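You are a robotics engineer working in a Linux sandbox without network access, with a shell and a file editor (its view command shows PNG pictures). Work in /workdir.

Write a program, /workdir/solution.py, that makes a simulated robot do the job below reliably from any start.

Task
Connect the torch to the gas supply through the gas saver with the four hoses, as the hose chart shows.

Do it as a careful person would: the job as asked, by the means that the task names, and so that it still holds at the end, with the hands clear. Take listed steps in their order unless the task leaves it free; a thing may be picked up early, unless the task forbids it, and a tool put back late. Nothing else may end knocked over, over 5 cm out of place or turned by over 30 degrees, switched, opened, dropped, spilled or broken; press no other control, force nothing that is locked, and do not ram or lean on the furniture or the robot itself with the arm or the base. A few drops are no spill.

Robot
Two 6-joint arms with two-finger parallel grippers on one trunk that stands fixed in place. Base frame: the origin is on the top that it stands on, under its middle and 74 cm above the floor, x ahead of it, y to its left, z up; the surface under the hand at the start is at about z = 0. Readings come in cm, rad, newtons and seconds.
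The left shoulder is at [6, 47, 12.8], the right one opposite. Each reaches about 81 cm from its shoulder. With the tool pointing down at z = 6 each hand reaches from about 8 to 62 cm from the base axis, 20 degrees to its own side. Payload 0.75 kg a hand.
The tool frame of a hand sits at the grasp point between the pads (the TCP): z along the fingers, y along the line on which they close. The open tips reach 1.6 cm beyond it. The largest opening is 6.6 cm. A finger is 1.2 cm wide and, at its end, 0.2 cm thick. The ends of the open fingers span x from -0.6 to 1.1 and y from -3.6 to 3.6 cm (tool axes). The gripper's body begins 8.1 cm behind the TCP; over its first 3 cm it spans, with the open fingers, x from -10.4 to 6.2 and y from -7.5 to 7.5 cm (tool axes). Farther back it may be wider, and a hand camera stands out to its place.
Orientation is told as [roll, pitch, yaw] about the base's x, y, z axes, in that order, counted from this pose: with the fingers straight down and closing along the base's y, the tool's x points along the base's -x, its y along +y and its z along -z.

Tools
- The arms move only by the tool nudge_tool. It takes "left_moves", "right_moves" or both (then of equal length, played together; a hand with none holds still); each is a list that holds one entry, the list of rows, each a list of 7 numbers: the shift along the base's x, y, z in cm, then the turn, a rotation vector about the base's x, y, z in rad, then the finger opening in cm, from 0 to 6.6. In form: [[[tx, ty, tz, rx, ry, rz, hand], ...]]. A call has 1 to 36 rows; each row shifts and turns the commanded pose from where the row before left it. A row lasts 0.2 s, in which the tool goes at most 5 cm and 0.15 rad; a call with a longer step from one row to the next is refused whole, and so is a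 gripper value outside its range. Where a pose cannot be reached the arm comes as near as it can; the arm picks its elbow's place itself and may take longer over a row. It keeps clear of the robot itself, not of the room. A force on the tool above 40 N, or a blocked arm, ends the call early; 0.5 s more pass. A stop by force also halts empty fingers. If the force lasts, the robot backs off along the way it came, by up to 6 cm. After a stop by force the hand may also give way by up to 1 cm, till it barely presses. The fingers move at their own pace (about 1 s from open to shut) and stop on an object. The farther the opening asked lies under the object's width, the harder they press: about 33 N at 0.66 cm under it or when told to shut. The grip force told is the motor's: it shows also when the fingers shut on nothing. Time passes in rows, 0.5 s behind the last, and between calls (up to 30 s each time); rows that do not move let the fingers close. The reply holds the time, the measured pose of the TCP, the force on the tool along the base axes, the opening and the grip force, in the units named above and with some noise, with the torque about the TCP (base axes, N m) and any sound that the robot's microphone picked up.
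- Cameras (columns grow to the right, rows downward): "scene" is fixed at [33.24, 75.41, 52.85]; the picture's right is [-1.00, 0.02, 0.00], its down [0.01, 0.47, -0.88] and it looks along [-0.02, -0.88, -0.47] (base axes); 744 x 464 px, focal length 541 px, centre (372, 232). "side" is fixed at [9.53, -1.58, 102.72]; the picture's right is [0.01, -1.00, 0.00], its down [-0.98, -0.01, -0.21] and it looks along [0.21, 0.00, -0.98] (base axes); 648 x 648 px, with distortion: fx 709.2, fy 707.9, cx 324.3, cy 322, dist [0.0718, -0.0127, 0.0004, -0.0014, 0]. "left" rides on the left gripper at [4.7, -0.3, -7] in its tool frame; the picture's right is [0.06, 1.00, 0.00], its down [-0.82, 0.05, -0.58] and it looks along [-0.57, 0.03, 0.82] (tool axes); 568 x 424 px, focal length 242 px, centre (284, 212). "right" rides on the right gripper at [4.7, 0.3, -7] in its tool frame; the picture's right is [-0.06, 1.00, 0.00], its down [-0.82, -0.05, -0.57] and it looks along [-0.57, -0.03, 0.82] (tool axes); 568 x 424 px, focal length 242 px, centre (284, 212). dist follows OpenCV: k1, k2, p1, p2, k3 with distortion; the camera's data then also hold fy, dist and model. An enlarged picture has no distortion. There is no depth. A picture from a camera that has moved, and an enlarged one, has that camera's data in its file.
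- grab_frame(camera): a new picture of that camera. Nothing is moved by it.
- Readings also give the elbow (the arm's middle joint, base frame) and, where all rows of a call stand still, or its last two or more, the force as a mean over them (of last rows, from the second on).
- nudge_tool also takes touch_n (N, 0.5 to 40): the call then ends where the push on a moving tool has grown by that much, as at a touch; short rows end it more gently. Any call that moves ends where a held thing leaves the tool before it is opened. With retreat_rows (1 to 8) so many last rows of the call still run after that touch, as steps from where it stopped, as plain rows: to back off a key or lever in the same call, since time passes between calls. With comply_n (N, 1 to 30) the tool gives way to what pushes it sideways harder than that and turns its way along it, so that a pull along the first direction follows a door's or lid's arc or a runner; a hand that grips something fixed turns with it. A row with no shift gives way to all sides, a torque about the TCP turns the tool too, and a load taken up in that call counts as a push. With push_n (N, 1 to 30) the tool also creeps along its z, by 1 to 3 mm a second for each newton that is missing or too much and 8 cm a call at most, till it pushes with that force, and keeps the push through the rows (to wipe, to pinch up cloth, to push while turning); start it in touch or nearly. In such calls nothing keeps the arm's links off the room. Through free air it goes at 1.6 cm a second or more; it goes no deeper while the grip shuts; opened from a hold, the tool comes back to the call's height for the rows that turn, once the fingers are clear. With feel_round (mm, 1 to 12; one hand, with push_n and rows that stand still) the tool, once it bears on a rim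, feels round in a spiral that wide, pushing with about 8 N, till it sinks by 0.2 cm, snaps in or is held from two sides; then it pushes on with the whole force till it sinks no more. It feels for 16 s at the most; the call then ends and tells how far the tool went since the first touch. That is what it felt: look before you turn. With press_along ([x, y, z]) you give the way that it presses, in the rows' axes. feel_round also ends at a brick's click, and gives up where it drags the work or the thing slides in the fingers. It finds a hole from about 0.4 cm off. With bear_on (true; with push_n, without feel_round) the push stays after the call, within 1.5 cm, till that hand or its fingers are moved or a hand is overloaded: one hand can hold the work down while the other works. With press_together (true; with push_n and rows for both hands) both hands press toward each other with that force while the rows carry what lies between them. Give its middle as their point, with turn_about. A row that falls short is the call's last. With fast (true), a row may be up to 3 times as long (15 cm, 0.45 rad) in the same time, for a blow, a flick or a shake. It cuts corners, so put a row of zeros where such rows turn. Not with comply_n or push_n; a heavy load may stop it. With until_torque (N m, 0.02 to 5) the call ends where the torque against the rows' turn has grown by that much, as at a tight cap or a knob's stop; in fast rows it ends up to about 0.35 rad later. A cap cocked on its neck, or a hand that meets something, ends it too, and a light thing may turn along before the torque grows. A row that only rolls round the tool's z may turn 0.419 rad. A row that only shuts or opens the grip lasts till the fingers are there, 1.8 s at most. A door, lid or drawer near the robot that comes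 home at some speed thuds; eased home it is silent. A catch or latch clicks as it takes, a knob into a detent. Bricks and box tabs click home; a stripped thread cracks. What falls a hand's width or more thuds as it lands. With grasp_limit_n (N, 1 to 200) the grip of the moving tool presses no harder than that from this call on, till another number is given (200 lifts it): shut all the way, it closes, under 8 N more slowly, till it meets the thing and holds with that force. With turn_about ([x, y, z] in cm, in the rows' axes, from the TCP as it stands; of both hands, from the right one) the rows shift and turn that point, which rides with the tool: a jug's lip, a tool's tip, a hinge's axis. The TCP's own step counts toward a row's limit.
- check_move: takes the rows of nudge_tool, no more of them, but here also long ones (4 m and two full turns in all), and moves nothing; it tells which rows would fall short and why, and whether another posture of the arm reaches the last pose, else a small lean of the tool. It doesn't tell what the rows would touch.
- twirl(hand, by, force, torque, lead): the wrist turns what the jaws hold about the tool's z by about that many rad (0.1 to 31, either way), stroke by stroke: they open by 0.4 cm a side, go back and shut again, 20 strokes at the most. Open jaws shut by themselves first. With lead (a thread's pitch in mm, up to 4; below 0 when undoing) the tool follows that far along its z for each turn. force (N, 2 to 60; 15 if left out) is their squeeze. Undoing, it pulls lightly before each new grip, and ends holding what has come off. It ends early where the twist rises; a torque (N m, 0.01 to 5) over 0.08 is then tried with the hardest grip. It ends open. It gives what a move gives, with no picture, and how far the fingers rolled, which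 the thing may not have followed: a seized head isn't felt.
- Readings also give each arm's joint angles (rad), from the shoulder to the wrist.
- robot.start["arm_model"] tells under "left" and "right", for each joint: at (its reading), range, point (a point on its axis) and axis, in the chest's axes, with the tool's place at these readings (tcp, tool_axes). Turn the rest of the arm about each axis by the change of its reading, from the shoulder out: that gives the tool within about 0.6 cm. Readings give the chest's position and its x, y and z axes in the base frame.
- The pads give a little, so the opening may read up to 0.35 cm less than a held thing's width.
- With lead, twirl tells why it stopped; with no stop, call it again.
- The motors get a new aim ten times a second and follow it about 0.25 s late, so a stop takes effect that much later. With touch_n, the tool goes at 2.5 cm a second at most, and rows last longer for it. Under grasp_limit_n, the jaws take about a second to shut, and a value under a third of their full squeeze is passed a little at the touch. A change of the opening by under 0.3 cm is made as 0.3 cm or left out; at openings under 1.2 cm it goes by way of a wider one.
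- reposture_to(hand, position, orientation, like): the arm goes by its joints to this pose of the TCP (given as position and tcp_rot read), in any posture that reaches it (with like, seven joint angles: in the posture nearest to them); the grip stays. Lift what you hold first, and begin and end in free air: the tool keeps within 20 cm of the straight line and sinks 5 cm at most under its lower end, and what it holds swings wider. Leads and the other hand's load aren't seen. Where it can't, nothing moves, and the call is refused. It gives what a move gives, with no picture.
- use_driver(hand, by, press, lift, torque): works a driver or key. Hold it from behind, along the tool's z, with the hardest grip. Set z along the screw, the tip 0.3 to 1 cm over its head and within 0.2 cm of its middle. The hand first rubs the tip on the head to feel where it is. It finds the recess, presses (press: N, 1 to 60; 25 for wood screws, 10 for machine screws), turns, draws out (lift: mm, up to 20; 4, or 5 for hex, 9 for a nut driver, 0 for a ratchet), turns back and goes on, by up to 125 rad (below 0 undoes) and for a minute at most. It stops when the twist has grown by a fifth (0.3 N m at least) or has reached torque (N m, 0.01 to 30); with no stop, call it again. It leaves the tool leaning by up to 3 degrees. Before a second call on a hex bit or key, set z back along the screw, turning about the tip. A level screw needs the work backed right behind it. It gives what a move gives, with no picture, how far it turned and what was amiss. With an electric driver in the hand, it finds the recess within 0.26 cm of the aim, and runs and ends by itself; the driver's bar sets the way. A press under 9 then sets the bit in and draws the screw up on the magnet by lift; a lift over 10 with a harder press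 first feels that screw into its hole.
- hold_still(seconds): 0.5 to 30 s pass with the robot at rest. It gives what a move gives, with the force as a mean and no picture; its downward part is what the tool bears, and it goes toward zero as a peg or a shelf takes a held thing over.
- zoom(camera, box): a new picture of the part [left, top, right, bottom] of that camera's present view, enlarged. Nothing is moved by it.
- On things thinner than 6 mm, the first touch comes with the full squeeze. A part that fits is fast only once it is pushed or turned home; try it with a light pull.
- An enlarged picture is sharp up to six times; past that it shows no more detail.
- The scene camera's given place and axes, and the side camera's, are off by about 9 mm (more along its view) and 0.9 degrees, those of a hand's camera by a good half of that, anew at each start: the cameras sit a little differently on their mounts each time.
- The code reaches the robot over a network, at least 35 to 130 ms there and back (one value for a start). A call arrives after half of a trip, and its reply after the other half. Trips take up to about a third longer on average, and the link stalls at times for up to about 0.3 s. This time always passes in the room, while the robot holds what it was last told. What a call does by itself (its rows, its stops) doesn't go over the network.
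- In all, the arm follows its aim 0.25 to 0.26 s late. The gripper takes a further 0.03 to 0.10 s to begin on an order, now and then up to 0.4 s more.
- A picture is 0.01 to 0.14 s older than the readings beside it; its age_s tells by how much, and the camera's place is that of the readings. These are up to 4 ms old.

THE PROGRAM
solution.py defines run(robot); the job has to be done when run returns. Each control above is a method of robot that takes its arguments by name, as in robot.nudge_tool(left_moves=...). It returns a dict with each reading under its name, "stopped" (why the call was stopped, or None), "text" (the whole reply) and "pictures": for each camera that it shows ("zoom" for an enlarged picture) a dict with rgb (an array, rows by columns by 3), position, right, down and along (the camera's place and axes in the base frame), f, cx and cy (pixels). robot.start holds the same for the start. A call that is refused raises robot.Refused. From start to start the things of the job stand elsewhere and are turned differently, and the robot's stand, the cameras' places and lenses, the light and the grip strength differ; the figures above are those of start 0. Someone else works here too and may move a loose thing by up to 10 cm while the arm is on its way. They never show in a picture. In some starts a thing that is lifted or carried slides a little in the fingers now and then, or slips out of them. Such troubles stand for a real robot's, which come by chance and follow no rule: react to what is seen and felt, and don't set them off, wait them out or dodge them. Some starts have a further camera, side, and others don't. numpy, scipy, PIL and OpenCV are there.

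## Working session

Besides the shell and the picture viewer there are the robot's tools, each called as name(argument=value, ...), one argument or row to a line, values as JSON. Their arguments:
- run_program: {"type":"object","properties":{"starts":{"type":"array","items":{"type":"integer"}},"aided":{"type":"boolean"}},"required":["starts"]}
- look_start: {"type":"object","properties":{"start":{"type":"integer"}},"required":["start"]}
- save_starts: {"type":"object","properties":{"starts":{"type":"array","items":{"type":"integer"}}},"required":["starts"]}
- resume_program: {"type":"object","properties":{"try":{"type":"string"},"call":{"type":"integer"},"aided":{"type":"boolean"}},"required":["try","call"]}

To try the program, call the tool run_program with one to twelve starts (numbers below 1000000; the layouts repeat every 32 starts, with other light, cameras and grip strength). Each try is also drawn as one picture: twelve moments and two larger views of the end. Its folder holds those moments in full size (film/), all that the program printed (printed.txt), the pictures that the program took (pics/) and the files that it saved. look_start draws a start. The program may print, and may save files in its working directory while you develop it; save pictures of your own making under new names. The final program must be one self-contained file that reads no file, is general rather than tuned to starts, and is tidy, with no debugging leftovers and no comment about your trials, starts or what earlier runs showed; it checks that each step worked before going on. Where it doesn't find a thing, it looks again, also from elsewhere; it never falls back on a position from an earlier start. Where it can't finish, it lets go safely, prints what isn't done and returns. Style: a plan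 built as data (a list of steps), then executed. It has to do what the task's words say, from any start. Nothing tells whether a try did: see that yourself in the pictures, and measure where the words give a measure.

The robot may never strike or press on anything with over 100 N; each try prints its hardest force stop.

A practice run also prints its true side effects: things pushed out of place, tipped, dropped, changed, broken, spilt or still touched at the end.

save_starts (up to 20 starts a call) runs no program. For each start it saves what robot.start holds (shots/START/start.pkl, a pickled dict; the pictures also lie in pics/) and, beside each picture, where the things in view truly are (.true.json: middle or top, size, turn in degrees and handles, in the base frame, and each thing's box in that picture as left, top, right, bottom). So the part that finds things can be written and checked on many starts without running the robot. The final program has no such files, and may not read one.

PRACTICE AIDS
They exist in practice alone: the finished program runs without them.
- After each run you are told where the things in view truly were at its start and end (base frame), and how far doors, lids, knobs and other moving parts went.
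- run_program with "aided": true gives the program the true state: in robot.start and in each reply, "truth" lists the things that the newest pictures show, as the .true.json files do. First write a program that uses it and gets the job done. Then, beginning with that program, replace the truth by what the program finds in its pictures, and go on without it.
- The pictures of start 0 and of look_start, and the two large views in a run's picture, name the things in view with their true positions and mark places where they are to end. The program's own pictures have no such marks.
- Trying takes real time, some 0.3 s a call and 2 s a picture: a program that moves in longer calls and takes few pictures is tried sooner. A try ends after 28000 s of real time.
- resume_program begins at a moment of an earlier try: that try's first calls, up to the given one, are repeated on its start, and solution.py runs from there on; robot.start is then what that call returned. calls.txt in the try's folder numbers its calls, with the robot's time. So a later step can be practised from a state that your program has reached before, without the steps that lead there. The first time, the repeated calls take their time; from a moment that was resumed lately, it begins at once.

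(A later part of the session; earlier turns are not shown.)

```bash
cd /workdir && cat prog/3_hand.py
```

```text
# ---------------------------------------------------------------- a hand

class Arm:
    STIFFNESS = np.array([82.0, 220.0, 258.0, 46.0, 148.0, 11.0])

    def __init__(self, model, chest):
        self.used = [k for k, (low, high) in enumerate(model['range']) if high > low]
        self.at = np.array(model['at'])[self.used]
        self.points = chest.out(np.array(model['point'])[self.used])
        self.axes = unit(np.array(model['axis'])[self.used] @ chest.R.T)
        self.shoulder = self.points[1]

    def elbow(self, wrist):
        half = (wrist - self.shoulder) / 2
        upward = unit(np.cross(half, np.cross(Z, half)))
        return self.shoulder + half + np.sqrt(max(ARM_LINK ** 2 - half @ half, 0)) * upward

    def jacobian(self, joints, point):
        """How each joint shifts and turns a point of the hand."""
        moved, columns = Pose(), []
        for on_axis, axis, angle in zip(self.points, self.axes, np.array(joints)[self.used] - self.at):
            columns.append(np.r_[np.cross(moved.R @ axis, point - moved.out(on_axis)), moved.R @ axis])
            moved = moved @ Pose().turned(turn(axis * angle), on_axis)
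        return np.transpose(columns)


class Hand:
    OPEN = 6.6

    def __init__(self, robot, name):
        start = robot.start
        self.robot, self.name, self.side = robot, name, {'left': 1, 'right': -1}[name]
        self.arm = Arm(start['arm_model'][name], Pose(start['chest position'], np.transpose(start['chest axes'])))
        self.offset, self.clicks = np.zeros(3), 0
        self.read(start)
        self.aim, self.origin, self.grip = self.reading, self.reading, self.OPEN
        self.wall = self.side * self.arm.shoulder[1] + 3
        self.mount = self.reading.inverse() @ eye_of(start['pictures'][name])
        self.askew, self.lens, self.balance, self.calibrated = Pose(), self.mount, np.ones(3), False

    def read(self, reply):
        own = {key.split('_', 1)[1]: value for key, value in reply.items() if key.startswith(self.name + '_')}
        axes = Rotation.from_euler('xyz', own['tcp_rot']).as_matrix() @ TOOL_DOWN
        self.reading = Pose(self.offset + own['position'], axes)
        self.stopped = bool(reply.get('stopped'))
        self.force = np.array(own['contact_force'] if self.stopped else own.get('mean force', own['contact_force']))
        self.opening, self.joints = own['opening'], own['joint angles']
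        self.listen(reply)

    def listen(self, reply):
        self.clicks += sum(line.startswith('heard') and ('snap' in line or 'click' in line) for line in reply['text'].split('\n'))

    def correct(self, step):
        """Adds a step to this hand's readings from now on."""
        self.offset += step
        self.arm.points += step
        self.wall += self.side * step[1]
        self.reading, self.aim = self.reading.shifted(step), self.aim.shifted(step)

    @property
    def pose(self):
        return self.reading @ self.askew

    @property
    def aimed(self):
        return self.aim @ self.askew

    def room(self, pose):
        """How far the wrist stays from the ends of its reach and roll and from the trunk, and the elbow from the wall."""
        wrist = (pose @ self.askew.inverse()).drawn_back(WRIST_BACK).p
        arm, elbow = wrist - self.arm.shoulder, self.arm.elbow(wrist + max(0, TRAVEL_HEIGHT - pose.p[2]) * Z)
        roll = np.arctan2(-pose.R[0, 1], pose.R[1, 1]) - np.arctan2(arm[1], arm[0])
        return min(ARM_REACH - norm(arm), 20 * (WRIST_ROLL - abs(roll)), norm((wrist - self.offset)[:2]) - TRUNK_ROOM,
                   3 * (self.wall - self.side * elbow[1]))

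    def look(self, point=None, width=None):
        """The whole picture, or an enlarged part of that width round a point."""
        if point is None:
            reply = self.robot.grab_frame(camera=self.name)
        else:
            whole = self.robot.start['pictures'][self.name]
            size, q = np.array(whole['rgb'].shape[1::-1]), (self.pose @ self.lens).local(point)
            scale = whole['f'] / max(q[2], 1)
            box = size * np.clip(width * scale / size[0], 1 / 6, 1)
            corner = np.clip([whole['cx'], whole['cy']] + scale * q[:2] - box / 2, 0, size - box)
            reply = self.robot.zoom(camera=self.name, box=np.r_[corner, corner + box].tolist())
        picture = reply['pictures'][self.name if point is None else 'zoom']
        self.listen(reply)
        if 'heard' in reply['text']: note('HEARD IN LOOK', reply['text'][:300])  #dbg
        self.reading = eye_of(picture).shifted(self.offset) @ self.mount.inverse()
        return View(picture, self.pose @ self.lens, self.balance)

    def play(self, rows, **options):
        """Runs rows. Tells whether they all ran as given; where not, the aim is taken from the reading."""
        for first in range(0, len(rows), 36):
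            part = [[*map(float, row), self.grip] for row in rows[first:first + 36]]
            reply = self.robot.nudge_tool(**{self.name + '_moves': [part]}, **options)
            self.read(reply)
            trace_call(self, part, options, reply)  #dbg
            if self.stopped or 'out of reach' in reply['text']:
                self.aim = self.reading
                return False
            if 'push_n' in options:
                self.aim = self.adding(-self.force, self.reading.p, self.reading)
        return True

    def move(self, *goals, grip=None, pace=3.0, rest=1, **options):
        self.grip, rows = self.grip if grip is None else grip, []
        for goal in goals:
            goal = goal @ self.askew.inverse()
            step = np.r_[goal.p - self.aim.p, turn_of(goal.R @ self.aim.R.T)]
            count = int(max(norm(step[:3]) / pace, norm(step[3:]) / 0.12)) + 1
            rows += [step / count] * count
            self.aim = goal
        return self.play(rows + [np.zeros(6)] * rest, **options)

    def go(self, *goals, **how):
        """Moves through free air and checks that the hand got there."""
        if self.move(*goals, **how) or not self.stopped and self.move(goals[-1], **how):
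            return
        if self.stopped or norm(self.pose.p - goals[-1].p) > 2.5:
            raise Setback(f'the {self.name} hand did not get to its place')

    def travel(self, goal, grip, pace=3.0):
        """Goes over everything on the table to a goal, and straight down to it."""
        up, over = (pose.shifted(max(0, TRAVEL_HEIGHT - pose.p[2]) * Z) for pose in (self.aimed, goal))
        if up.p[2] > self.aimed.p[2] + 0.5:
            self.move(up, pace=pace, rest=0)
        self.go(over, goal, grip=grip, pace=pace)

    def hover(self, thing, tilt):
        """Goes to where the camera shows a thing that is to be taken, and the hose behind it."""
        grasp = pinching(thing, tilt)
        self.travel(grasp.shifted(10 * Z - np.clip(self.room(grasp), 0, 2.5) * thing.level().axis), 4.5)

    def set_grip(self, grip):
        self.move(grip=grip, rest=6)

    def with_lag(self, goal):
        """The aim that brings the hand to a goal if it trails its aim as it does now."""
        return Pose(goal.p + self.aim.p - self.reading.p, self.aim.R @ self.reading.R.T @ goal.R)

    def run_up(self, aim, way):
        """Comes to an aim along a way, each joint turning as it will further on, so that friction acts alike each time."""
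        J = self.arm.jacobian(self.joints, self.reading.p)
        rates = np.linalg.lstsq(J, np.r_[way, 0, 0, 0], rcond=None)[0]
        slack = -J @ (np.sign(rates) * np.maximum(0.025 - 1.5 * np.abs(rates), 0))
        far = Pose(aim.p + slack[:3] - (1.5 + max(0, slack[:3] @ way)) * way, turn(slack[3:]) @ aim.R)
        self.go(far, far, aim.shifted(-0.8 * way), aim.shifted(-0.4 * way), aim, pace=1.5)

    def adding(self, force, point, aim):
        """The aim that adds a force at a point of the hand and leaves the hand where it is."""
        torques = self.arm.jacobian(self.joints, point)[:3].T @ force / 100
        step = self.arm.jacobian(self.joints, self.reading.p) @ (torques / self.arm.STIFFNESS)
        aim, pivot = Pose(aim.p + step[:3], turn(step[3:]) @ aim.R), self.arm.points[0]
        ahead, now = (unit((pose.p - pivot) * [1, 1, 0]) for pose in (aim, self.reading))
        give = np.cross(now, ahead)[2]
        return aim.turned(turn(Z * (np.clip(give, -SHOULDER_GIVE, SHOULDER_GIVE) - give)), pivot)

    def lookout(self, tilt, out=14.0, height=52.0, ahead=17.0, inward=0.0):
        R = tool(-self.side * inward, tilt)
        return Pose(np.array([ahead, out * self.side, height]) + WRIST_BACK * R[:, 2], R)

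    def park(self):
        rest = self.lookout(0.1, out=30.0, height=50.0, ahead=27.0)
        if norm(self.pose.p - rest.p) > 3 or self.grip < self.OPEN:
            self.travel(rest, self.OPEN)
            self.aim = self.reading

    def let_go(self):
        """Puts what the hand still holds back where it was taken, and takes the hand out of the way."""
        if self.grip == 0 and self.opening > 0.3 and self.pose.p[2] > 3.5:
            back = self.pose.shifted(-4 * X)
            over = [pose.shifted((TRAVEL_HEIGHT - pose.p[2]) * Z) for pose in (back, self.origin)]
            self.move(back, *over, self.origin.shifted(4 * Z), pace=1.5)
            self.move(self.origin.shifted(0.2 * Z), pace=0.5, touch_n=8)
        if self.grip == 0:
            self.set_grip(3.2)
        self.park()

    def learn_camera(self):
        """Takes the camera's white from the grey table, and its place on the hand from the fingertips."""
        best = (self.pose, 0.0)
        for tilt in (0.0, 0.22, 0.44):
            self.travel(self.lookout(tilt), self.OPEN)
            view = self.look()
            if tilt == 0:
                self.balance = self.balance * 130 / np.median(view.rgb[:140].reshape(-1, 3), 0)

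            def model(_):
                return finger_edges(self.opening)

            fingers, met = fit(view, slide(view, self.pose, model, 1.5, 1.5), model, (5, 3, 3), (1, 1, 1, 150, 150, 100))
            best = max(best, (self.pose.inverse() @ fingers, met), key=lambda result: result[1])
        self.park()
        if best[1] < 0.65:
            raise Setback(f'the {self.name} camera does not show the fingertips')
        self.lens, self.calibrated = self.lens.shifted(-best[0].p), True
        note(self.name, 'fingers', best[0].p, best[1])
```

```bash
cd /workdir && cat prog/4_bench.py
```

```text
# ---------------------------------------------------------------- what is on the bench

@dataclass(eq=False)
class Socket:
    port: str
    colour: str
    poses: dict = field(default_factory=dict)
    state: str = 'empty'
    attempts: int = 0

    def __str__(self):
        return f'the {self.colour} socket of the {self.port}'

    def pose(self, hand=None):
        """Its pose as that hand measured it, else as the other did."""
        return self.poses.get(hand, next(iter(self.poses.values())))

    def plug_at(self, depth, hand=None):
        return self.pose(hand) @ Pose((depth - TIP_END) * X)

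    def roll_for(self, hand):
        """The least roll about the socket's axis that leaves a hand room to push; past 0.5 it has none."""
        pushing = self.plug_at(HOME_DEPTH + 1.5, hand)
        rolls = -hand.side * np.arange(7) / 10
        return next((roll for roll in rolls if hand.room(pinching(pushing, TILT, roll)) > 3.3), rolls[-1])

    def hands(self):
        """The hands that can work here with ease, the better one first."""
        ranked = sorted(self.poses, key=lambda hand: abs(self.roll_for(hand)))
        return ranked[:1] + [hand for hand in ranked[1:] if abs(self.roll_for(hand)) < 0.35]


@dataclass(eq=False)
class End:
    """One end of a hose: its plug, the socket that holds it, the hose's path and where another hose lies over it."""
    colour: str
    pose: Pose
    socket: Socket = None
    path: np.ndarray = None
    covered: np.ndarray = None
    other: 'End' = None
    hidden: bool = False

    def outline(self):
        """Points along the plug and the hose, each with the radius that the tapering fingers must keep from it."""
        plug = np.c_[self.pose.out(grid(np.arange(-2, 4), 0, 0)), [FERRULE_R, HEX_R, HEX_R, HEX_R, HEX_R, HOSE_R]]
        return np.r_[plug, np.c_[self.path, HOSE_R + 0.35 * np.maximum(self.path[:, 2] - 1, 0)]]

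    def lies_under(self, other):
        """Whether the first part of this hose lies under the first part of another."""
        return ((distances(self.covered, self.path[:20]) < 1) & (distances(self.covered, other.path[:24]) < 1.5)).any()


def held_up(view, path, ends):
    """A path that was traced on the table, at about the height at which the sockets at its ends hold the hose."""
    along = HOSE_STEP * np.arange(len(path))[:, None]
    share = sum(np.exp(-(length / 16) ** 2) for length, end in zip((along, along[::-1]), ends) if end.socket)
    return view.at_height(path, HOSE_R + (SOCKET_HEIGHT - HOSE_R) * np.minimum(share, 1))


def side_gap(spot, outline):
    """How far to either side of a spot the table is free for the fingers."""
    x, y, _ = spot.local(outline[:, :3]).T
    return np.min(np.hypot(1.5 * np.maximum(np.abs(x + 0.2) - 0.9, 0), y) - outline[:, 3], initial=9.0)


class Bench:
    def __init__(self, hands):
        self.hands, self.ends, self.checked, self.tugged = hands, [], set(), np.zeros((0, 3))
        self.sockets = {(port, colour): Socket(port, colour) for port in PORTS for colour in COLOURS}

    def partner(self, socket):
        link = next(link for link in CHART if socket.port in link)
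        return self.sockets[link[1 - link.index(socket.port)], socket.colour]

    def face_line(self, points):
        """How far ahead the row of sockets stands at the points' y."""
        row = np.array(sorted((socket.pose().p for socket in self.sockets.values() if socket.poses), key=lambda p: p[1]))
        return np.interp(points[..., 1], row[:, 1], row[:, 0])

    def in_the_way(self, pose):
        """Whether the fingers would meet the row of sockets, or the body of the hand the supply."""
        tips, body = pose.out(grid(-0.4, [-2, 2], 1.0)), pose.out(grid([-10.8, 7], [-3, 0, 3], -9.8))
        ahead, aside, _ = (body - np.mean([self.sockets['supply', colour].pose().p for colour in COLOURS], 0)).T
        at_supply = (np.abs(aside) < 8.5) & (ahead > 1.0) & (body[:, 2] < SUPPLY_HEIGHT + 0.5)
        return (tips[:, 0] > self.face_line(tips) - 0.6).any() or at_supply.any()

    def find_sockets(self, hand):
        """Picks out the row from afar, measures each socket from close by, and learns from both how askew the hand is."""
        row, far_view, far_reading = self.row_from_afar(hand)
        seen = []
        for socket, pose in row:
            near = self.measure_socket(hand, socket.colour, pose) if hand.side * pose.p[1] > -10 else None
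            if near:
                seen.append((socket, pose, hand.reading, hand.pose.inverse() @ near))
            elif hand.side * pose.p[1] > -4:
                raise Setback(f'{socket} could not be measured')

        def misses(askew):
            eye = far_reading @ Pose(R=turn(askew)) @ hand.lens
            return np.ravel([unit(eye.local(reading.out(turn(askew) @ near.p))) - unit(far_view.eye.local(far.p))
                             for _, far, reading, near in seen] + [0.1 * askew])

        hand.askew = Pose(R=turn(least_squares(misses, np.zeros(3)).x))
        for socket, _, reading, near in seen:
            pose = reading @ hand.askew @ near
            socket.poses[hand] = Pose(pose.p, swing(X, pose.axis))
            note(hand.name, socket, show(socket.poses[hand]))
        note('askew', np.degrees(turn_of(hand.askew.R)))
        hand.wall = max(hand.wall, hand.side * row[0][0].pose(hand).p[1] + WALL_BEYOND_ROW)
        hand.park()
        self.reconcile()

    def reconcile(self):
        """Makes the two hands agree on the places of the sockets that both have measured."""
        left, right = self.hands
        gaps = [socket.poses[left].p - socket.poses[right].p for socket in self.sockets.values() if len(socket.poses) == 2]
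        for hand in self.hands if gaps else ():
            step = -hand.side * np.mean(gaps, 0) * [0.5, 0.5, 0]
            hand.correct(step)
            for socket in self.sockets.values():
                if hand in socket.poses:
                    socket.poses[hand] = socket.poses[hand].shifted(step)

    def row_from_afar(self, hand):
        """The sockets that a hand sees, named by counting pairs from its own end of the row."""
        for tilt, inward, height in ((0.46, 0, 52), (0.46, 0.3, 52), (0.62, 0.15, 48), (0.36, 0.15, 52), (0.5, -0.25, 52)):
            hand.travel(hand.lookout(tilt, height=height, inward=inward), hand.OPEN)
            view = hand.look()
            pairs = sorted(search_pairs(view), key=lambda pair: -hand.side * pair['red'].p[1])[:3]
            middles = np.array([(pair['red'].p + pair['blue'].p) / 2 for pair in pairs])
            if len(pairs) == 3 and np.ptp(middles[:, 0]) < 7 and norm(middles[0] - middles[1]) > norm(middles[1] - middles[2]):
                row = [(self.sockets[port, colour], pair[colour]) for port, pair in zip(PORTS[::hand.side], pairs) for colour in COLOURS]
                return sorted(row, key=lambda item: -hand.side * item[1].p[1]), view, hand.reading
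        raise Setback(f'the {hand.name} camera does not show the row of sockets')

    @staticmethod
    def measure_socket(hand, colour, pose):
        """Comes nearer to a socket in two steps and gives its pose, or None."""
        model = partial(socket_edges, colour=colour)
        for back, up, reach in ((12, 8, 5.0), (6.5, 2.5, 2.5)):
            places = [pinching(pose.shifted([-back * share, 0, up]), tilt, -roll * hand.side)
                      for share in (1, 0.8) for tilt in (0.4, 0.3, 0.2) for roll in np.arange(6) / 10]
            place = max(places, key=lambda goal: min(hand.room(goal), 2))
            if hand.room(place) < 0:
                return None
            hand.go(place)
            view = hand.look(pose.p, 2 * reach + 5)
            fits = [fit(view, slide(view, hit, model, 0.5, 1.2), model, (8, 5, 3, 3), (1, 1, 1, 100, 20, 20))
                    for _, hit in search_sockets(view, colour, pose.p, (reach + 1, reach), 0.12)[:4]]
            pose, met = max(fits, key=lambda result: result[1], default=(pose, 0))
            note('   socket hits', [round(f[1], 2) for f in fits], show(pose))
            if met < 0.4:
                return None
            pose = Pose(view.at_height(pose.p, SOCKET_HEIGHT) if reach > 3 else pose.p)
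        view = hand.look(pose.p, 5)
        pose, met = fit(view, slide(view, pose, model, 0.4, 1.2), model, (10, 8, 5, 3, 3), (0, 0, 0, 100, 5, 5))
        note('   socket fit', met)
        return pose if met > 0.55 else None

    def survey(self):
        """Finds the plugs and the hoses; looks again from elsewhere while one is missing."""
        def in_sight(ends):
            return sum(1 - end.hidden / 2 for end in ends)

        self.ends = []
        for lean, out, height in ((0.0, 14, 52), (0.05, 22, 50), (0.1, 14, 44)):
            ends = []
            ways = [way for hand in self.hands for way in self.trace(hand, lean, out, height)]
            for cost, a, b, path, covered in sorted(ways, key=lambda way: way[0]):
                alike = [end for end in ends if end.colour == a.colour]
                taken = any(norm(end.pose.p - new.pose.p) < 2.5 for end in alike for new in (a, b))
                shared = max(((distances(path, end.path) < 1.5).mean() for end in alike), default=0)
                if len(alike) < 4 and not taken and shared < (0.45 if b.hidden else 0.8):
                    a.path, a.covered, a.other, b.path, b.covered, b.other = path, covered, b, path[::-1], covered, a
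                    ends += [a, b]
                    note('   hose', a.colour, round(cost, 1), *[e.socket.port if e.socket else np.r_[e.pose.p[:2], np.degrees(e.pose.heading)].round() for e in (a, b)], 'hidden' * b.hidden, 'covered', covered[:, :2].round().tolist())
            self.ends = max(ends, self.ends, key=in_sight)
            if in_sight(ends) == len(self.sockets):
                return
        if not self.ends:
            raise Setback('no hose is seen')

    def trace(self, hand, lean, out, height):
        """The ways from plug to plug along the hoses that a hand's camera shows, as (cost, end, end, path, covered points)."""
        views = []
        for tilt in (0.0, 0.22, 0.44):
            hand.travel(hand.lookout(tilt + lean, out, height), hand.OPEN)
            views.append(hand.look())
        hand.park()
        for colour in COLOURS:
            ends = self.plugs_in(views, hand, colour)
            targets = [Pose(views[1].at_height(end.pose.out(FERRULE_END * X), PLUG_HEIGHT), end.pose.R) @ Pose(-FERRULE_END * X)
                       for end in ends]
            for end, target in zip(ends, targets):
                for cost, path, j in follow_hose(views, colour, target, targets):
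                    if j is None:
                        ferrule = heading_along(path[-1] * [1, 1, 0] + PLUG_HEIGHT * Z, path[-1] - path[-4])
                        far = End(colour, ferrule @ Pose(-FERRULE_END * X), hidden=True)
                    else:
                        far, cost = ends[j], cost - 0.05 * hand.side * path[:, 1].mean()
                    if far is not end and (far.socket or far.hidden or not end.socket):
                        own, other = hose_paints(views, colour, path)
                        yield cost, end, far, held_up(views[1], path, (end, far)), path[other > own + 0.3]

    def plugs_in(self, views, hand, colour):
        ends = [End(colour, socket.plug_at(HOME_DEPTH, hand), socket) for socket in self.sockets.values()
                if socket.colour == colour and socket.state != 'empty']
        hits = [(score, pose, view) for view in views for score, pose in search(
            view, plug_likeness, colour, np.array([36, 0, PLUG_HEIGHT]), (28, 58), np.arange(24) * np.pi / 12, 0.33, 0.5 * Z)]
        for _, pose, view in sorted(hits, key=lambda hit: -hit[0]):
            if pose.p[0] < self.face_line(pose.p) + 8 and all(norm(pose.p - view.at_height(end.pose.p, PLUG_HEIGHT)) > 2.2 for end in ends):
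                ends.append(End(colour, pose))
        return ends

    def end_for(self, socket):
        """The loose end that belongs in a socket, or None."""
        partner = self.partner(socket)
        loose = [end for end in self.ends if end.colour == socket.colour and not end.socket]
        if partner.state != 'empty':
            return next((end for end in loose if end.other.socket is partner), None)
        free = [end for end in loose if not end.other.socket and end.pose.p[1] > end.other.pose.p[1]]
        links = [link for link in CHART if all(self.sockets[port, socket.colour].state == 'empty' for port in link)]
        if len(free) != len(links):
            return None
        free.sort(key=lambda end: -end.pose.p[1] - end.other.pose.p[1])
        end = free[next(k for k, link in enumerate(links) if socket.port in link)]
        return end if socket.pose().p[1] > partner.pose().p[1] else end.other

    def joined(self, socket):
        return any(end.socket is socket and end.other.socket is self.partner(socket) for end in self.ends)

    def crowding(self, end, spot, needed, above=0.0):
        """By how much other hoses and the plugs in the sockets are too near to a spot on this hose."""
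        hoses = [other.outline() for other in self.ends if other not in (end, end.other)]
        plugs = [np.c_[socket.pose().out(grid(-np.arange(10), 0, 0)), np.linspace(2.7, 1.3, 10)]
                 for socket in self.sockets.values() if socket.state != 'empty']
        outline = np.concatenate([np.zeros((0, 4)), *hoses, *plugs])
        return max(0, needed - side_gap(spot, outline[outline[:, 2] > above]))

    def hold_for(self, plug, socket):
        """The hand and the tilt that serve to take a plug and to put it into a socket, or None."""
        choices = [(min(hand.room(pinching(plug, tilt)), 2.5) - 9 * abs(tilt - TILT) - 4 * abs(socket.roll_for(hand)), hand, tilt)
                   for hand in socket.hands() for tilt in TILT + np.array([0, -0.06, 0.06, -0.12, 0.12])
                   if abs(plug.heading) < 1.4 and hand.room(pinching(plug, tilt)) > 0 and not self.in_the_way(pinching(plug, tilt))]
        return max(choices, key=lambda choice: choice[0])[1:] if choices else None

    def course(self, socket):
        """About where the hose will run from a socket to its partner."""
        a, b = (end.plug_at(HOME_DEPTH).out(FERRULE_END * X) for end in (socket, self.partner(socket)))
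        depth, angle = HOSE_LENGTH[socket.colour] / 2 - 0.28 * norm(a - b), np.linspace(0, np.pi, 30)[:, None]
        loop = (a + b) / 2 + np.cos(angle) * (a - b) / 2 - depth * np.abs(np.sin(angle)) ** 0.8 * X
        return np.r_[[a + 2.5 * X], loop]

    def burden(self, socket):
        """How ill it suits to serve this socket next: its plug is hard to get at, or its hose would cover other plugs."""
        if socket.state != 'empty':
            return socket.attempts - 5
        end = self.end_for(socket)
        if end is None:
            return socket.attempts + 20

        def under(plug, course):
            return np.clip((5 - distances(plug.pose.out(grid([0, 2.5], 0, 0)), course).min()) / 2.5, 0, 1)

        loose = [plug for plug in self.ends if not plug.socket and plug not in (end, end.other)]
        covers = sum(under(plug, self.course(socket)[:None if end.other.socket else 11]) for plug in loose)
        uncovers = sum(under(end, self.course(other)[:17]) for other in self.sockets.values()
                       if other.state == 'empty' and other not in (socket, self.partner(socket)))
        hemmed, buried = min(self.crowding(end, end.pose, 1.9), 1), any(end.lies_under(plug) for plug in loose)
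        awkward = end.hidden + (self.hold_for(end.pose, socket) is None) / 2
        return socket.attempts + 3 * covers - uncovers + 2 * hemmed + 1.5 * buried + awkward
```

```bash
cd /workdir && cat prog/5_work.py
```

```text
# ---------------------------------------------------------------- handling the hoses

def crowded(view, plug):
    """Whether the close picture shows something where a finger has to go down, or a hose that lies over the plug."""
    beside = [plug.level().out(grid(np.linspace(-0.8, 0.6, 8), side * np.array([1.3, 1.45, 1.6]), -0.3)) for side in (-1, 1)]
    upon = [plug.level().out(points) for points in (grid([1.35, 1.55, 1.75], [-0.4, 0, 0.4], 0.87), grid([2.5, 2.8, 3.1], 0, 0.3))]
    return (max(sum(view.paint(name, zone) for name in (*COLOURS, 'brass')).mean() for zone in beside) > 0.3
            or max(sum(view.paint(name, zone) for name in COLOURS).mean() for zone in upon) > 0.3)


def take_plug(bench, hand, end, tilt, attempts):
    """Takes a plug by its hexagon and lifts it clear. Gives its pose in the hand, or None where it is hemmed in."""
    plug, colour = end.pose, end.colour
    hand.hover(plug, tilt)
    view = hand.look(plug.p, 14)
    found = search_near(view, plug_likeness, colour, plug, 2.6, 0.25)
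    if found is None and attempts % 2 == 0:
        raise Setback(f'the {colour} plug is not where it was seen')
    if found is None:
        return None
    plug, met = fit_plug(view, found, colour, 0.5)
    note('   hover', show(plug), met, 'moved', plug.p - end.pose.p)
    shift = (plug.p - end.pose.p) * [1, 1, 0]
    end.pose, end.path = plug.level(), end.path + shift
    if met < 0.4 or abs(plug.axis[2]) > 0.28 or (met < 0.8 or crowded(view, plug)) and attempts % 3 != 2:
        return None
    for height, grip in ((3.0, 3.6), (1.3, 2.9)):
        hand.go(hand.with_lag(pinching(plug, tilt).shifted(height * Z)), grip=grip, pace=1.5)
        plug, met = fit_plug(hand.look(plug.p, 8), plug, colour, 0.8)
        note('   down', show(plug), met, hand.pose.local(plug.p))
        if met < 0.4:
            raise Setback(f'the {colour} plug is no longer where it lay')
    hand.go(hand.with_lag(pinching(plug, tilt)), pace=0.7)
    for _ in range(2):
        if norm(hand.pose.local(plug.p) - PINCH) > 0.15:
            hand.go(hand.with_lag(pinching(plug, tilt)))
    note('   at', hand.pose.local(plug.p), hand.force)
    hand.origin = hand.aimed
    hand.set_grip(0)
    if not 1.35 < hand.opening < 2.15:
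        raise Setback(f'the fingers did not close on the {colour} plug alone')
    held, tip = hand.pose.inverse() @ plug, plug.out(TIP_END * X)
    overhung = min(bench.crowding(end, plug.level().shifted(3 * plug.axis), 2.5), 2.5, hand.room(hand.pose))
    clear = hand.aimed.shifted(1.2 * Z - max(0, overhung, tip[0] + 2.5 - bench.face_line(tip)) * X)
    hand.origin = clear.shifted(-1.2 * Z)
    hand.go(hand.aimed.shifted(1.2 * Z), clear, clear.shifted(5.5 * Z), pace=1.5)
    return Pose(held.p * [1, 0, 1], held.R)


@dataclass
class Tug:
    """A hand's hold on a hose, at the k-th point of its path, and how it turns and shifts that spot."""
    cost: float
    hand: Hand
    tilt: float
    k: int
    spot: Pose
    angle: float = 0.0
    shift: np.ndarray = None

    def moved(self, pose):
        return pose.turned(turn(Z * self.angle), self.spot.p).shifted(self.shift)


def hose_holds(bench, end, places, sign):
    """The ways to take a hose at some places of its path, facing its plug or, with sign -1, facing away from it."""
    for k in places:
        spot = heading_along(end.path[k], sign * (end.path[k - 2] - end.path[k + 2]))
        cost = 3 * bench.crowding(end, spot, 1.8) + 0.03 * k + 2.5 * (norm(bench.tugged - spot.p) < 2).sum()
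        for hand, tilt in itertools.product(bench.hands, (0.3, 0.45, 0.15, 0.0, -0.2, -0.35)):
            grasp = pinching(spot, tilt)
            if abs(spot.heading) < 1.9 and hand.room(grasp) > 0.5 and not bench.in_the_way(grasp):
                yield Tug(cost + abs(tilt - TILT) - 0.1 * min(hand.room(grasp), 5), hand, tilt, k, spot)


def tugs(bench, end, socket):
    """The tugs that would bring a plug elsewhere: carrying it by the hose close behind it, or dragging it from afar."""
    path, near_row = end.path, bench.in_the_way(pinching(end.pose.shifted(3 * X), TILT))
    shifts = [length * turn(Z * np.pi * k / 6) @ X for length in (4.5, 7, 10, 13) for k in range(12)]
    for places, sign in itertools.product(np.split(np.arange(2, len(path) - 18), [5, 15, 25]), (1, -1)):
        hold = min(hose_holds(bench, end, places, sign), key=lambda tug: tug.cost, default=None)
        if hold is None:
            continue
        spot, carried = hold.spot, hold.k < 7
        for angle, shift in itertools.product({0, carried * -np.clip(end.pose.heading, -1.4, 1.4)}, shifts):
            tug, backward = replace(hold, angle=angle, shift=shift), unit(shift) @ unit(spot.p - end.pose.p) > 0.7
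            grasp = tug.moved(pinching(spot, tug.tilt))
            if tug.hand.room(grasp) < 0.5 or bench.in_the_way(grasp.shifted(2 * X)):
                continue
            if not (backward or carried and (not near_row or unit(shift)[0] < -0.7)):
                continue
            j = max(2, int(shift @ unit(spot.p - end.pose.p) / HOSE_STEP) - 4)
            plug = tug.moved(end.pose) if carried else heading_along(path[j], path[j - 2] - path[j + 2])
            plug = plug.shifted((PLUG_HEIGHT - plug.p[2]) * Z)
            taut = norm(spot.p + shift - path[-1]) > max(0.85 * HOSE_STEP * (len(path) - tug.k), norm(spot.p - path[-1]))
            unserved = any(bench.hold_for(plug.shifted(step * X), socket) is None for step in (-1, 1.5))
            brushing = max(bench.crowding(end, spot.shifted(share * shift), 0.8, above=1.8) for share in (0.3, 0.6, 1))
            tug.cost += (10 * taut + 4 * unserved + 3 * brushing + bench.crowding(end, plug, 3.5) + 0.08 * norm(shift)
                         + abs(plug.heading) + (norm(bench.tugged - spot.p - shift) < 2).sum() - carried)
            yield tug


def pull_clear(bench, end, socket):
    """Takes a hose and draws its plug to where a hand can get at it."""
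    tug = min(tugs(bench, end, socket), key=lambda tug: tug.cost, default=None)
    if tug is None:
        raise Setback(f'no hand gets at the {end.colour} hose')
    hand, tilt, spot, colour = tug.hand, tug.tilt, tug.spot, end.colour
    note('   tug', hand.name, tug.k, show(spot), tilt, tug.angle, tug.shift, tug.cost)
    bench.tugged = np.r_[bench.tugged, [spot.p, spot.p + tug.shift]]
    hand.hover(spot, tilt)
    view = hand.look(spot.p, 10)
    found = search_near(view, hose_likeness, colour, spot, 2.4, 0.4)
    if found is None:
        raise Setback(f'the {colour} hose does not lie free where it was seen')
    spot = fit_hose(view, found, colour, 0.4, 4.0)
    hand.go(hand.with_lag(pinching(spot, tilt).shifted(3 * Z)), grip=2.6)
    tug.spot = spot = fit_hose(hand.look(spot.p, 6), spot, colour, 0.6, 2.0)
    hand.move(hand.with_lag(pinching(spot, tilt).shifted(-0.5 * Z)), pace=0.5, touch_n=6)
    hand.origin = hand.aimed
    hand.set_grip(0)
    note('   hose grip', hand.opening, hand.pose.local(spot.p))
    if not 0.3 < hand.opening < 1.1:
        raise Setback(f'the fingers did not close on the {colour} hose alone')
    lifted = hand.pose.shifted(1.6 * Z)
    hand.move(lifted, pace=1.0)
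    hand.move(tug.moved(lifted), pace=0.5, touch_n=15)
    note('   tugged', hand.pose.p - lifted.p, hand.force)
    hand.move(hand.aimed.shifted(-(0.9 + spot.p[2]) * Z), pace=0.5, touch_n=8)
    hand.set_grip(2.6)


def fit_socket(view, hand, socket, plug, colour, reach, firm=2000):
    """Measures a socket that a plug and the fingers partly hide. Gives its pose, or None."""
    def model(pose, eye):
        frame = pose.inverse()
        return open_to_view(socket_edges(eye, colour), eye, frame @ plug, frame @ hand.pose, hand.opening)

    seed = slide(view, socket, partial(model, socket), reach, reach / 2) if reach else socket
    socket, met = fit(view, seed, partial(model, seed), (8, 5, 3, 3), (3, 3, 3, 2000, firm, firm))
    note('      socket', show(socket), met)
    return socket if met > 0.5 else None


class Insertion:
    """A plug in a hand on its way into a socket."""

    def __init__(self, hand, held, socket):
        self.hand, self.held, self.width, self.target = hand, held, hand.opening, socket
        self.colour, self.socket = socket.colour, socket.pose(hand)
        self.baseline, self.clicks = hand.force, hand.clicks

    @property
    def plug(self):
        return self.hand.pose @ self.held

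    @property
    def tip(self):
        """The plug's tip in the socket's frame: depth, then the two ways across."""
        return self.socket.local(self.plug.out(TIP_END * X))

    @property
    def clicked(self):
        return self.hand.clicks > self.clicks

    @property
    def slant(self):
        return norm(np.cross(self.plug.axis, self.socket.axis))

    def lined_up(self, depth, R):
        """The hand's pose nearest to the axes R in which the plug is in line with the socket."""
        R = swing(R @ self.held.axis, self.socket.axis) @ R
        if not 0.08 < R[:, 2] @ self.socket.axis < 0.62:
            raise Setback(f'the {self.colour} plug has swung round in the fingers')
        return Pose(self.socket.out(depth * X) - R @ self.held.out(TIP_END * X), R)

    def see_plug(self, view):
        if self.hand.opening < self.width - 0.55:
            raise Setback(f'the {self.colour} plug slipped out of the fingers')
        plug, met = fit(view, self.plug, partial(plug_edges, colour=self.colour), (6, 4, 3), (1, 1, 1, 10, 10, 10))
        if met < 0.7:
            plug, met = max((plug, met), fit_plug(view, self.plug, self.colour, 1.0), key=lambda result: result[1])
        self.met = met  #dbg
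        if met < 0.4:
            raise Setback(f'the {self.colour} plug does not sit in the fingers as it should')
        self.held = self.hand.pose.inverse() @ plug

    def see(self, reach=0.0, firm=2000):
        """Measures the plug in the fingers and the socket in one picture. Tells whether the socket showed."""
        view = self.hand.look((self.plug.p + self.socket.p) / 2, 5 + 0.6 * norm(self.plug.p - self.socket.p))
        self.see_plug(view)
        socket = fit_socket(view, self.hand, self.socket, self.plug, self.colour, reach, firm)
        self.socket = socket or self.socket
        note('   see', 'tip', self.tip, 'ang', np.degrees(self.socket.R.T @ self.plug.axis)[1:].round(1), 'met', round(self.met, 2), 'held', self.held.p, 'tilt', self.hand.pose.R[0, 2], 'o', self.hand.opening, 'F', self.hand.force)
        return socket is not None

    def bring(self):
        """Carries the plug to a short way before the socket and measures the socket's axis from there."""
        hand = self.hand
        self.see_plug(hand.look(self.plug.p, 6))
        stance = tool(self.socket.heading, TILT, self.target.roll_for(hand))
        hand.travel(self.lined_up(-3.0, stance), grip=0, pace=2.0)
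        for reach, firm in ((1.2, 2000), (0.4, 20)):
            seen = self.see(reach, firm)
            hand.run_up(hand.with_lag(self.lined_up(-2.2, stance)), self.socket.axis)
        if not self.see(0.3, 20) and not seen:
            raise Setback(f'{self.target} is hidden')
        self.target.poses[hand] = self.socket

    def line_up(self):
        hand = self.hand
        for _ in range(4):
            for _ in range(7):
                hand.run_up(hand.with_lag(self.lined_up(-0.35, hand.pose.R)), self.socket.axis)
                note('      up', self.tip)
                if norm(self.tip[1:]) < 0.06:
                    break
            if norm(self.tip[1:]) > 0.35:
                raise Setback(f'something holds the {self.colour} plug off its way')
            if self.see() and norm(self.tip[1:]) < 0.08 and self.slant < 0.015 and self.tip[0] > -0.6:
                break
        self.baseline, self.clicks = hand.force, hand.clicks

    def enter(self):
        """Sets the tip before the bore and feels it in."""
        for width in (1.5, 2.0, 2.5, 2.5):
            self.bring()
            self.line_up()
            self.hand.play([np.zeros(6)] * 3, push_n=5, feel_round=width, press_along=self.socket.axis.tolist())
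            self.see()
            if self.tip[0] > 0.2 and norm(self.tip[1:]) < 0.6 * self.tip[0]:
                return
            self.hand.go(self.hand.pose.shifted(-3 * self.socket.axis), pace=0.7)
        raise Setback(f'the {self.colour} plug did not find the bore')

    def press(self, push):
        """Sets the push along the socket's axis, with no force across it, and keeps the plug straight."""
        hand, tip = self.hand, self.plug.out(TIP_END * X)
        wanted = self.baseline * (push > 0) - push * self.socket.axis
        straight = hand.aimed.turned(swing(self.plug.axis, self.socket.axis), tip)
        hand.move(hand.adding(hand.force - wanted, tip, straight), pace=0.3, rest=3)
        note('      press', push, 'tip', self.tip, 'ang', np.degrees(self.socket.R.T @ self.plug.axis)[1:].round(1), 'F', hand.force, 'o', hand.opening, self.clicked)

    def push_home(self):
        """Pushes harder by steps till the plug clicks or the hand has gone all the way; then eases off and lets go."""
        self.target.state = 'entered'
        try:
            for push in (2, 6, 10, 14, 18, 21, 24, 27, 30, 34, 38):
                pushing = (self.baseline - self.hand.force) @ self.socket.axis
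                if self.clicked or self.tip[0] > HOME_DEPTH + 0.3 or pushing > 28 or norm(self.hand.force) > 33:
                    break
                self.press(push)
                if push in (2, 10, 18, 24) and not self.clicked:
                    self.see()
        finally:
            self.press(0)
            note('RESULT', self.target, self.clicked, self.tip)
            self.hand.set_grip(3.6)


def inspect(hand, socket):
    """Looks from close by whether a socket's plug is home, only entered or missing. Gives the plug's pose."""
    for back in (3.5, 5.5, 8.0):
        expected = socket.plug_at(HOME_DEPTH - 0.2, hand)
        hand.travel(pinching(expected, TILT, socket.roll_for(hand)).drawn_back(back), 4.5)
        view = hand.look(expected.out(1.3 * X), 8)
        plug, met = fit_plug(view, expected, socket.colour, 1.2)
        note('   inspect', socket, met, expected.local(plug.p))
        if met < 0.45 or norm(expected.local(plug.out(TIP_END * X))[1:]) > 1.3:
            continue
        mouth = fit_socket(view, hand, socket.pose(hand), plug, socket.colour, 1.0)
        if mouth is None:
            continue
        eye, nut = mouth.local(view.eye.p), mouth.local(plug.out(NUT_END * X))
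        on_axis = eye + (nut - eye) * (eye[1:] @ (eye - nut)[1:]) / norm((eye - nut)[1:]) ** 2
        depth = on_axis[0] + TIP_END - NUT_END
        note('   DEPTH', depth, on_axis, nut)
        if depth > 0.2 and norm(on_axis[1:]) < 0.4:
            socket.state, socket.poses[hand] = 'home' if depth > LATCHED_DEPTH else 'entered', mouth
            return plug
    socket.state = 'empty'
    raise Setback(f'{socket} holds no plug')


def push_again(hand, socket, plug):
    """Takes a plug that sticks in the bore just behind its hexagon, where the fingers cannot slide, and pushes on."""
    for back in (1.8, 0.0, 0.0):
        grasp = pinching(plug @ Pose(-1.9 * X), TILT, socket.roll_for(hand))
        hand.go(hand.with_lag(grasp.drawn_back(back)), grip=3.0, pace=1.0)
        plug, met = fit_plug(hand.look(plug.p, 8), plug, socket.colour, 0.6)
        note('   again', met, hand.pose.local(plug.p))
        if met < 0.4:
            raise Setback(f'the plug in {socket} is no longer seen')
    unloaded = hand.force
    hand.set_grip(0)
    work = Insertion(hand, hand.pose.inverse() @ plug, socket)
    work.baseline = unloaded
    work.push_home()
```

```bash
cd /workdir && cat prog/6_plan.py prog/9_debug.py
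```

```text
# ---------------------------------------------------------------- the plan

@dataclass
class Step:
    """Steps of one stage may come in any order, the least burden first. A step is due whenever it is not done."""
    stage: int
    aim: str
    action: Callable
    done: Callable
    burden: Callable = lambda: 0
    tries: int = 3
    vital: bool = False


def fetch_and_insert(bench, socket):
    """Gives the hand that has pushed the plug in."""
    end, partner = bench.end_for(socket), bench.partner(socket)
    if end is None:
        if partner.state != 'empty':
            inspect(partner.hands()[0], partner)
        raise Setback(f'the {socket.colour} hose is not seen')
    hand, tilt = not end.hidden and bench.hold_for(end.pose, socket) or (None, None)
    note('>>>', socket, hand and hand.name, tilt, hand and socket.roll_for(hand))
    held = hand and take_plug(bench, hand, end, tilt, socket.attempts)
    if held is None:
        if hand:
            hand.park()
        pull_clear(bench, end, socket)
        raise Setback('its plug had to be drawn clear first')
    work = Insertion(hand, held, socket)
    work.enter()
    work.push_home()
    return hand


def plug_in(bench, socket):
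    try:
        hand = fetch_and_insert(bench, socket) if socket.state == 'empty' else socket.hands()[0]
        plug = inspect(hand, socket)
        if socket.state != 'home':
            push_again(hand, socket, plug)
            inspect(hand, socket)
        if socket.state != 'home':
            raise Setback('the plug has not latched')
        hand.park()
    finally:
        socket.attempts += 1
        bench.ends, bench.checked = [], set()


def check(bench, socket):
    hand = socket.hands()[0]
    for other in bench.hands:
        if other is not hand:
            other.park()
    inspect(hand, socket)
    if socket.state != 'home':
        raise Setback('the plug has come loose')
    bench.checked.add(socket)


def make_plan(bench):
    plan = [Step(0, f'calibrate the {hand.name} camera', hand.learn_camera, lambda hand=hand: hand.calibrated, vital=True)
            for hand in bench.hands]
    plan += [Step(1, f'find the sockets before the {hand.name} hand', partial(bench.find_sockets, hand),
                  lambda hand=hand: any(hand in socket.poses for socket in bench.sockets.values()), vital=True)
             for hand in bench.hands]
    plan += [Step(2, 'find the hoses', bench.survey, lambda: bool(bench.ends), vital=True)]
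    plan += [Step(3, f'plug a hose into {socket}', partial(plug_in, bench, socket),
                  lambda socket=socket: socket.state == 'home', partial(bench.burden, socket), tries=9)
             for socket in bench.sockets.values()]
    plan += [Step(4, f'check the plug in {socket}', partial(check, bench, socket),
                  lambda socket=socket: socket in bench.checked or socket.state != 'home')
             for socket in bench.sockets.values()]
    return plan


def clear_hands(robot, hands):
    for hand in hands:
        try:
            hand.let_go()
        except (Setback, robot.Refused) as why:
            print(f'The {hand.name} hand is not at its rest: {why}.')


def run(robot):
    bench = Bench([Hand(robot, name) for name in ('left', 'right')])
    plan = make_plan(bench)
    while not any(step.vital and not step.tries for step in plan):
        due = [step for step in plan if step.tries and not step.done()]
        if not due:
            break
        step = min((step for step in due if step.stage == due[0].stage), key=lambda step: step.burden())
        try:
            step.action()
        except (Setback, robot.Refused) as why:
            print(f'Could not yet {step.aim}: {why}.')
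            note('SETBACK', step.aim, why)
            step.tries -= 1
            clear_hands(robot, bench.hands)
    clear_hands(robot, bench.hands)
    left = [step.aim for step in plan if not step.done()]
    left += [f'see a hose run from {socket} to {bench.partner(socket)}' for socket in bench.sockets.values()
             if socket.port in (link[0] for link in CHART) and not bench.joined(socket)]
    print('Not done: ' + '; '.join(left) + '.' if left else 'The four hoses are connected and all plugs are latched.')


import pickle, time
LOG = []
np.set_printoptions(precision=2, suppress=True, linewidth=250)


def show(P):
    return f"{np.round(P.p, 2)} {np.round(np.degrees(turn_of(P.R)), 1)}"


NOTES = open('notes.txt', 'w', buffering=1)
CALLS = [0]


def note(*a):
    print(f'[{CALLS[0]}]', *[round(float(x), 2) if isinstance(x, (float, np.floating)) else x for x in a], file=NOTES)


def trace_call(hand, rows, options, reply):
    extra = [l[:170] for l in reply['text'].split('\n') if 'out of reach' in l or not l.startswith(('left', 'right', 'chest', 'time', 'stops so'))]
    if extra:
        note('      *', reply['time_s'], extra)
    LOG.append((CALLS[0], hand.name, hand.aim.p, hand.aim.R, {k: v for k, v in reply.items() if k not in ('pictures', 'truth', 'text')}))


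class Counting:
    def __init__(self, robot):
        self.robot, self.start, self.Refused = robot, robot.start, robot.Refused

    def __getattr__(self, name):
        def call(**kw):
            CALLS[0] += 1
            return getattr(self.robot, name)(**kw)
        return call


real_run = run


def run(robot):
    t = time.time()
    try:
        real_run(Counting(robot))
    finally:
        note('real time', time.time() - t, 'cpu', time.process_time())
        pickle.dump(LOG, open('log.pkl', 'wb'))
```

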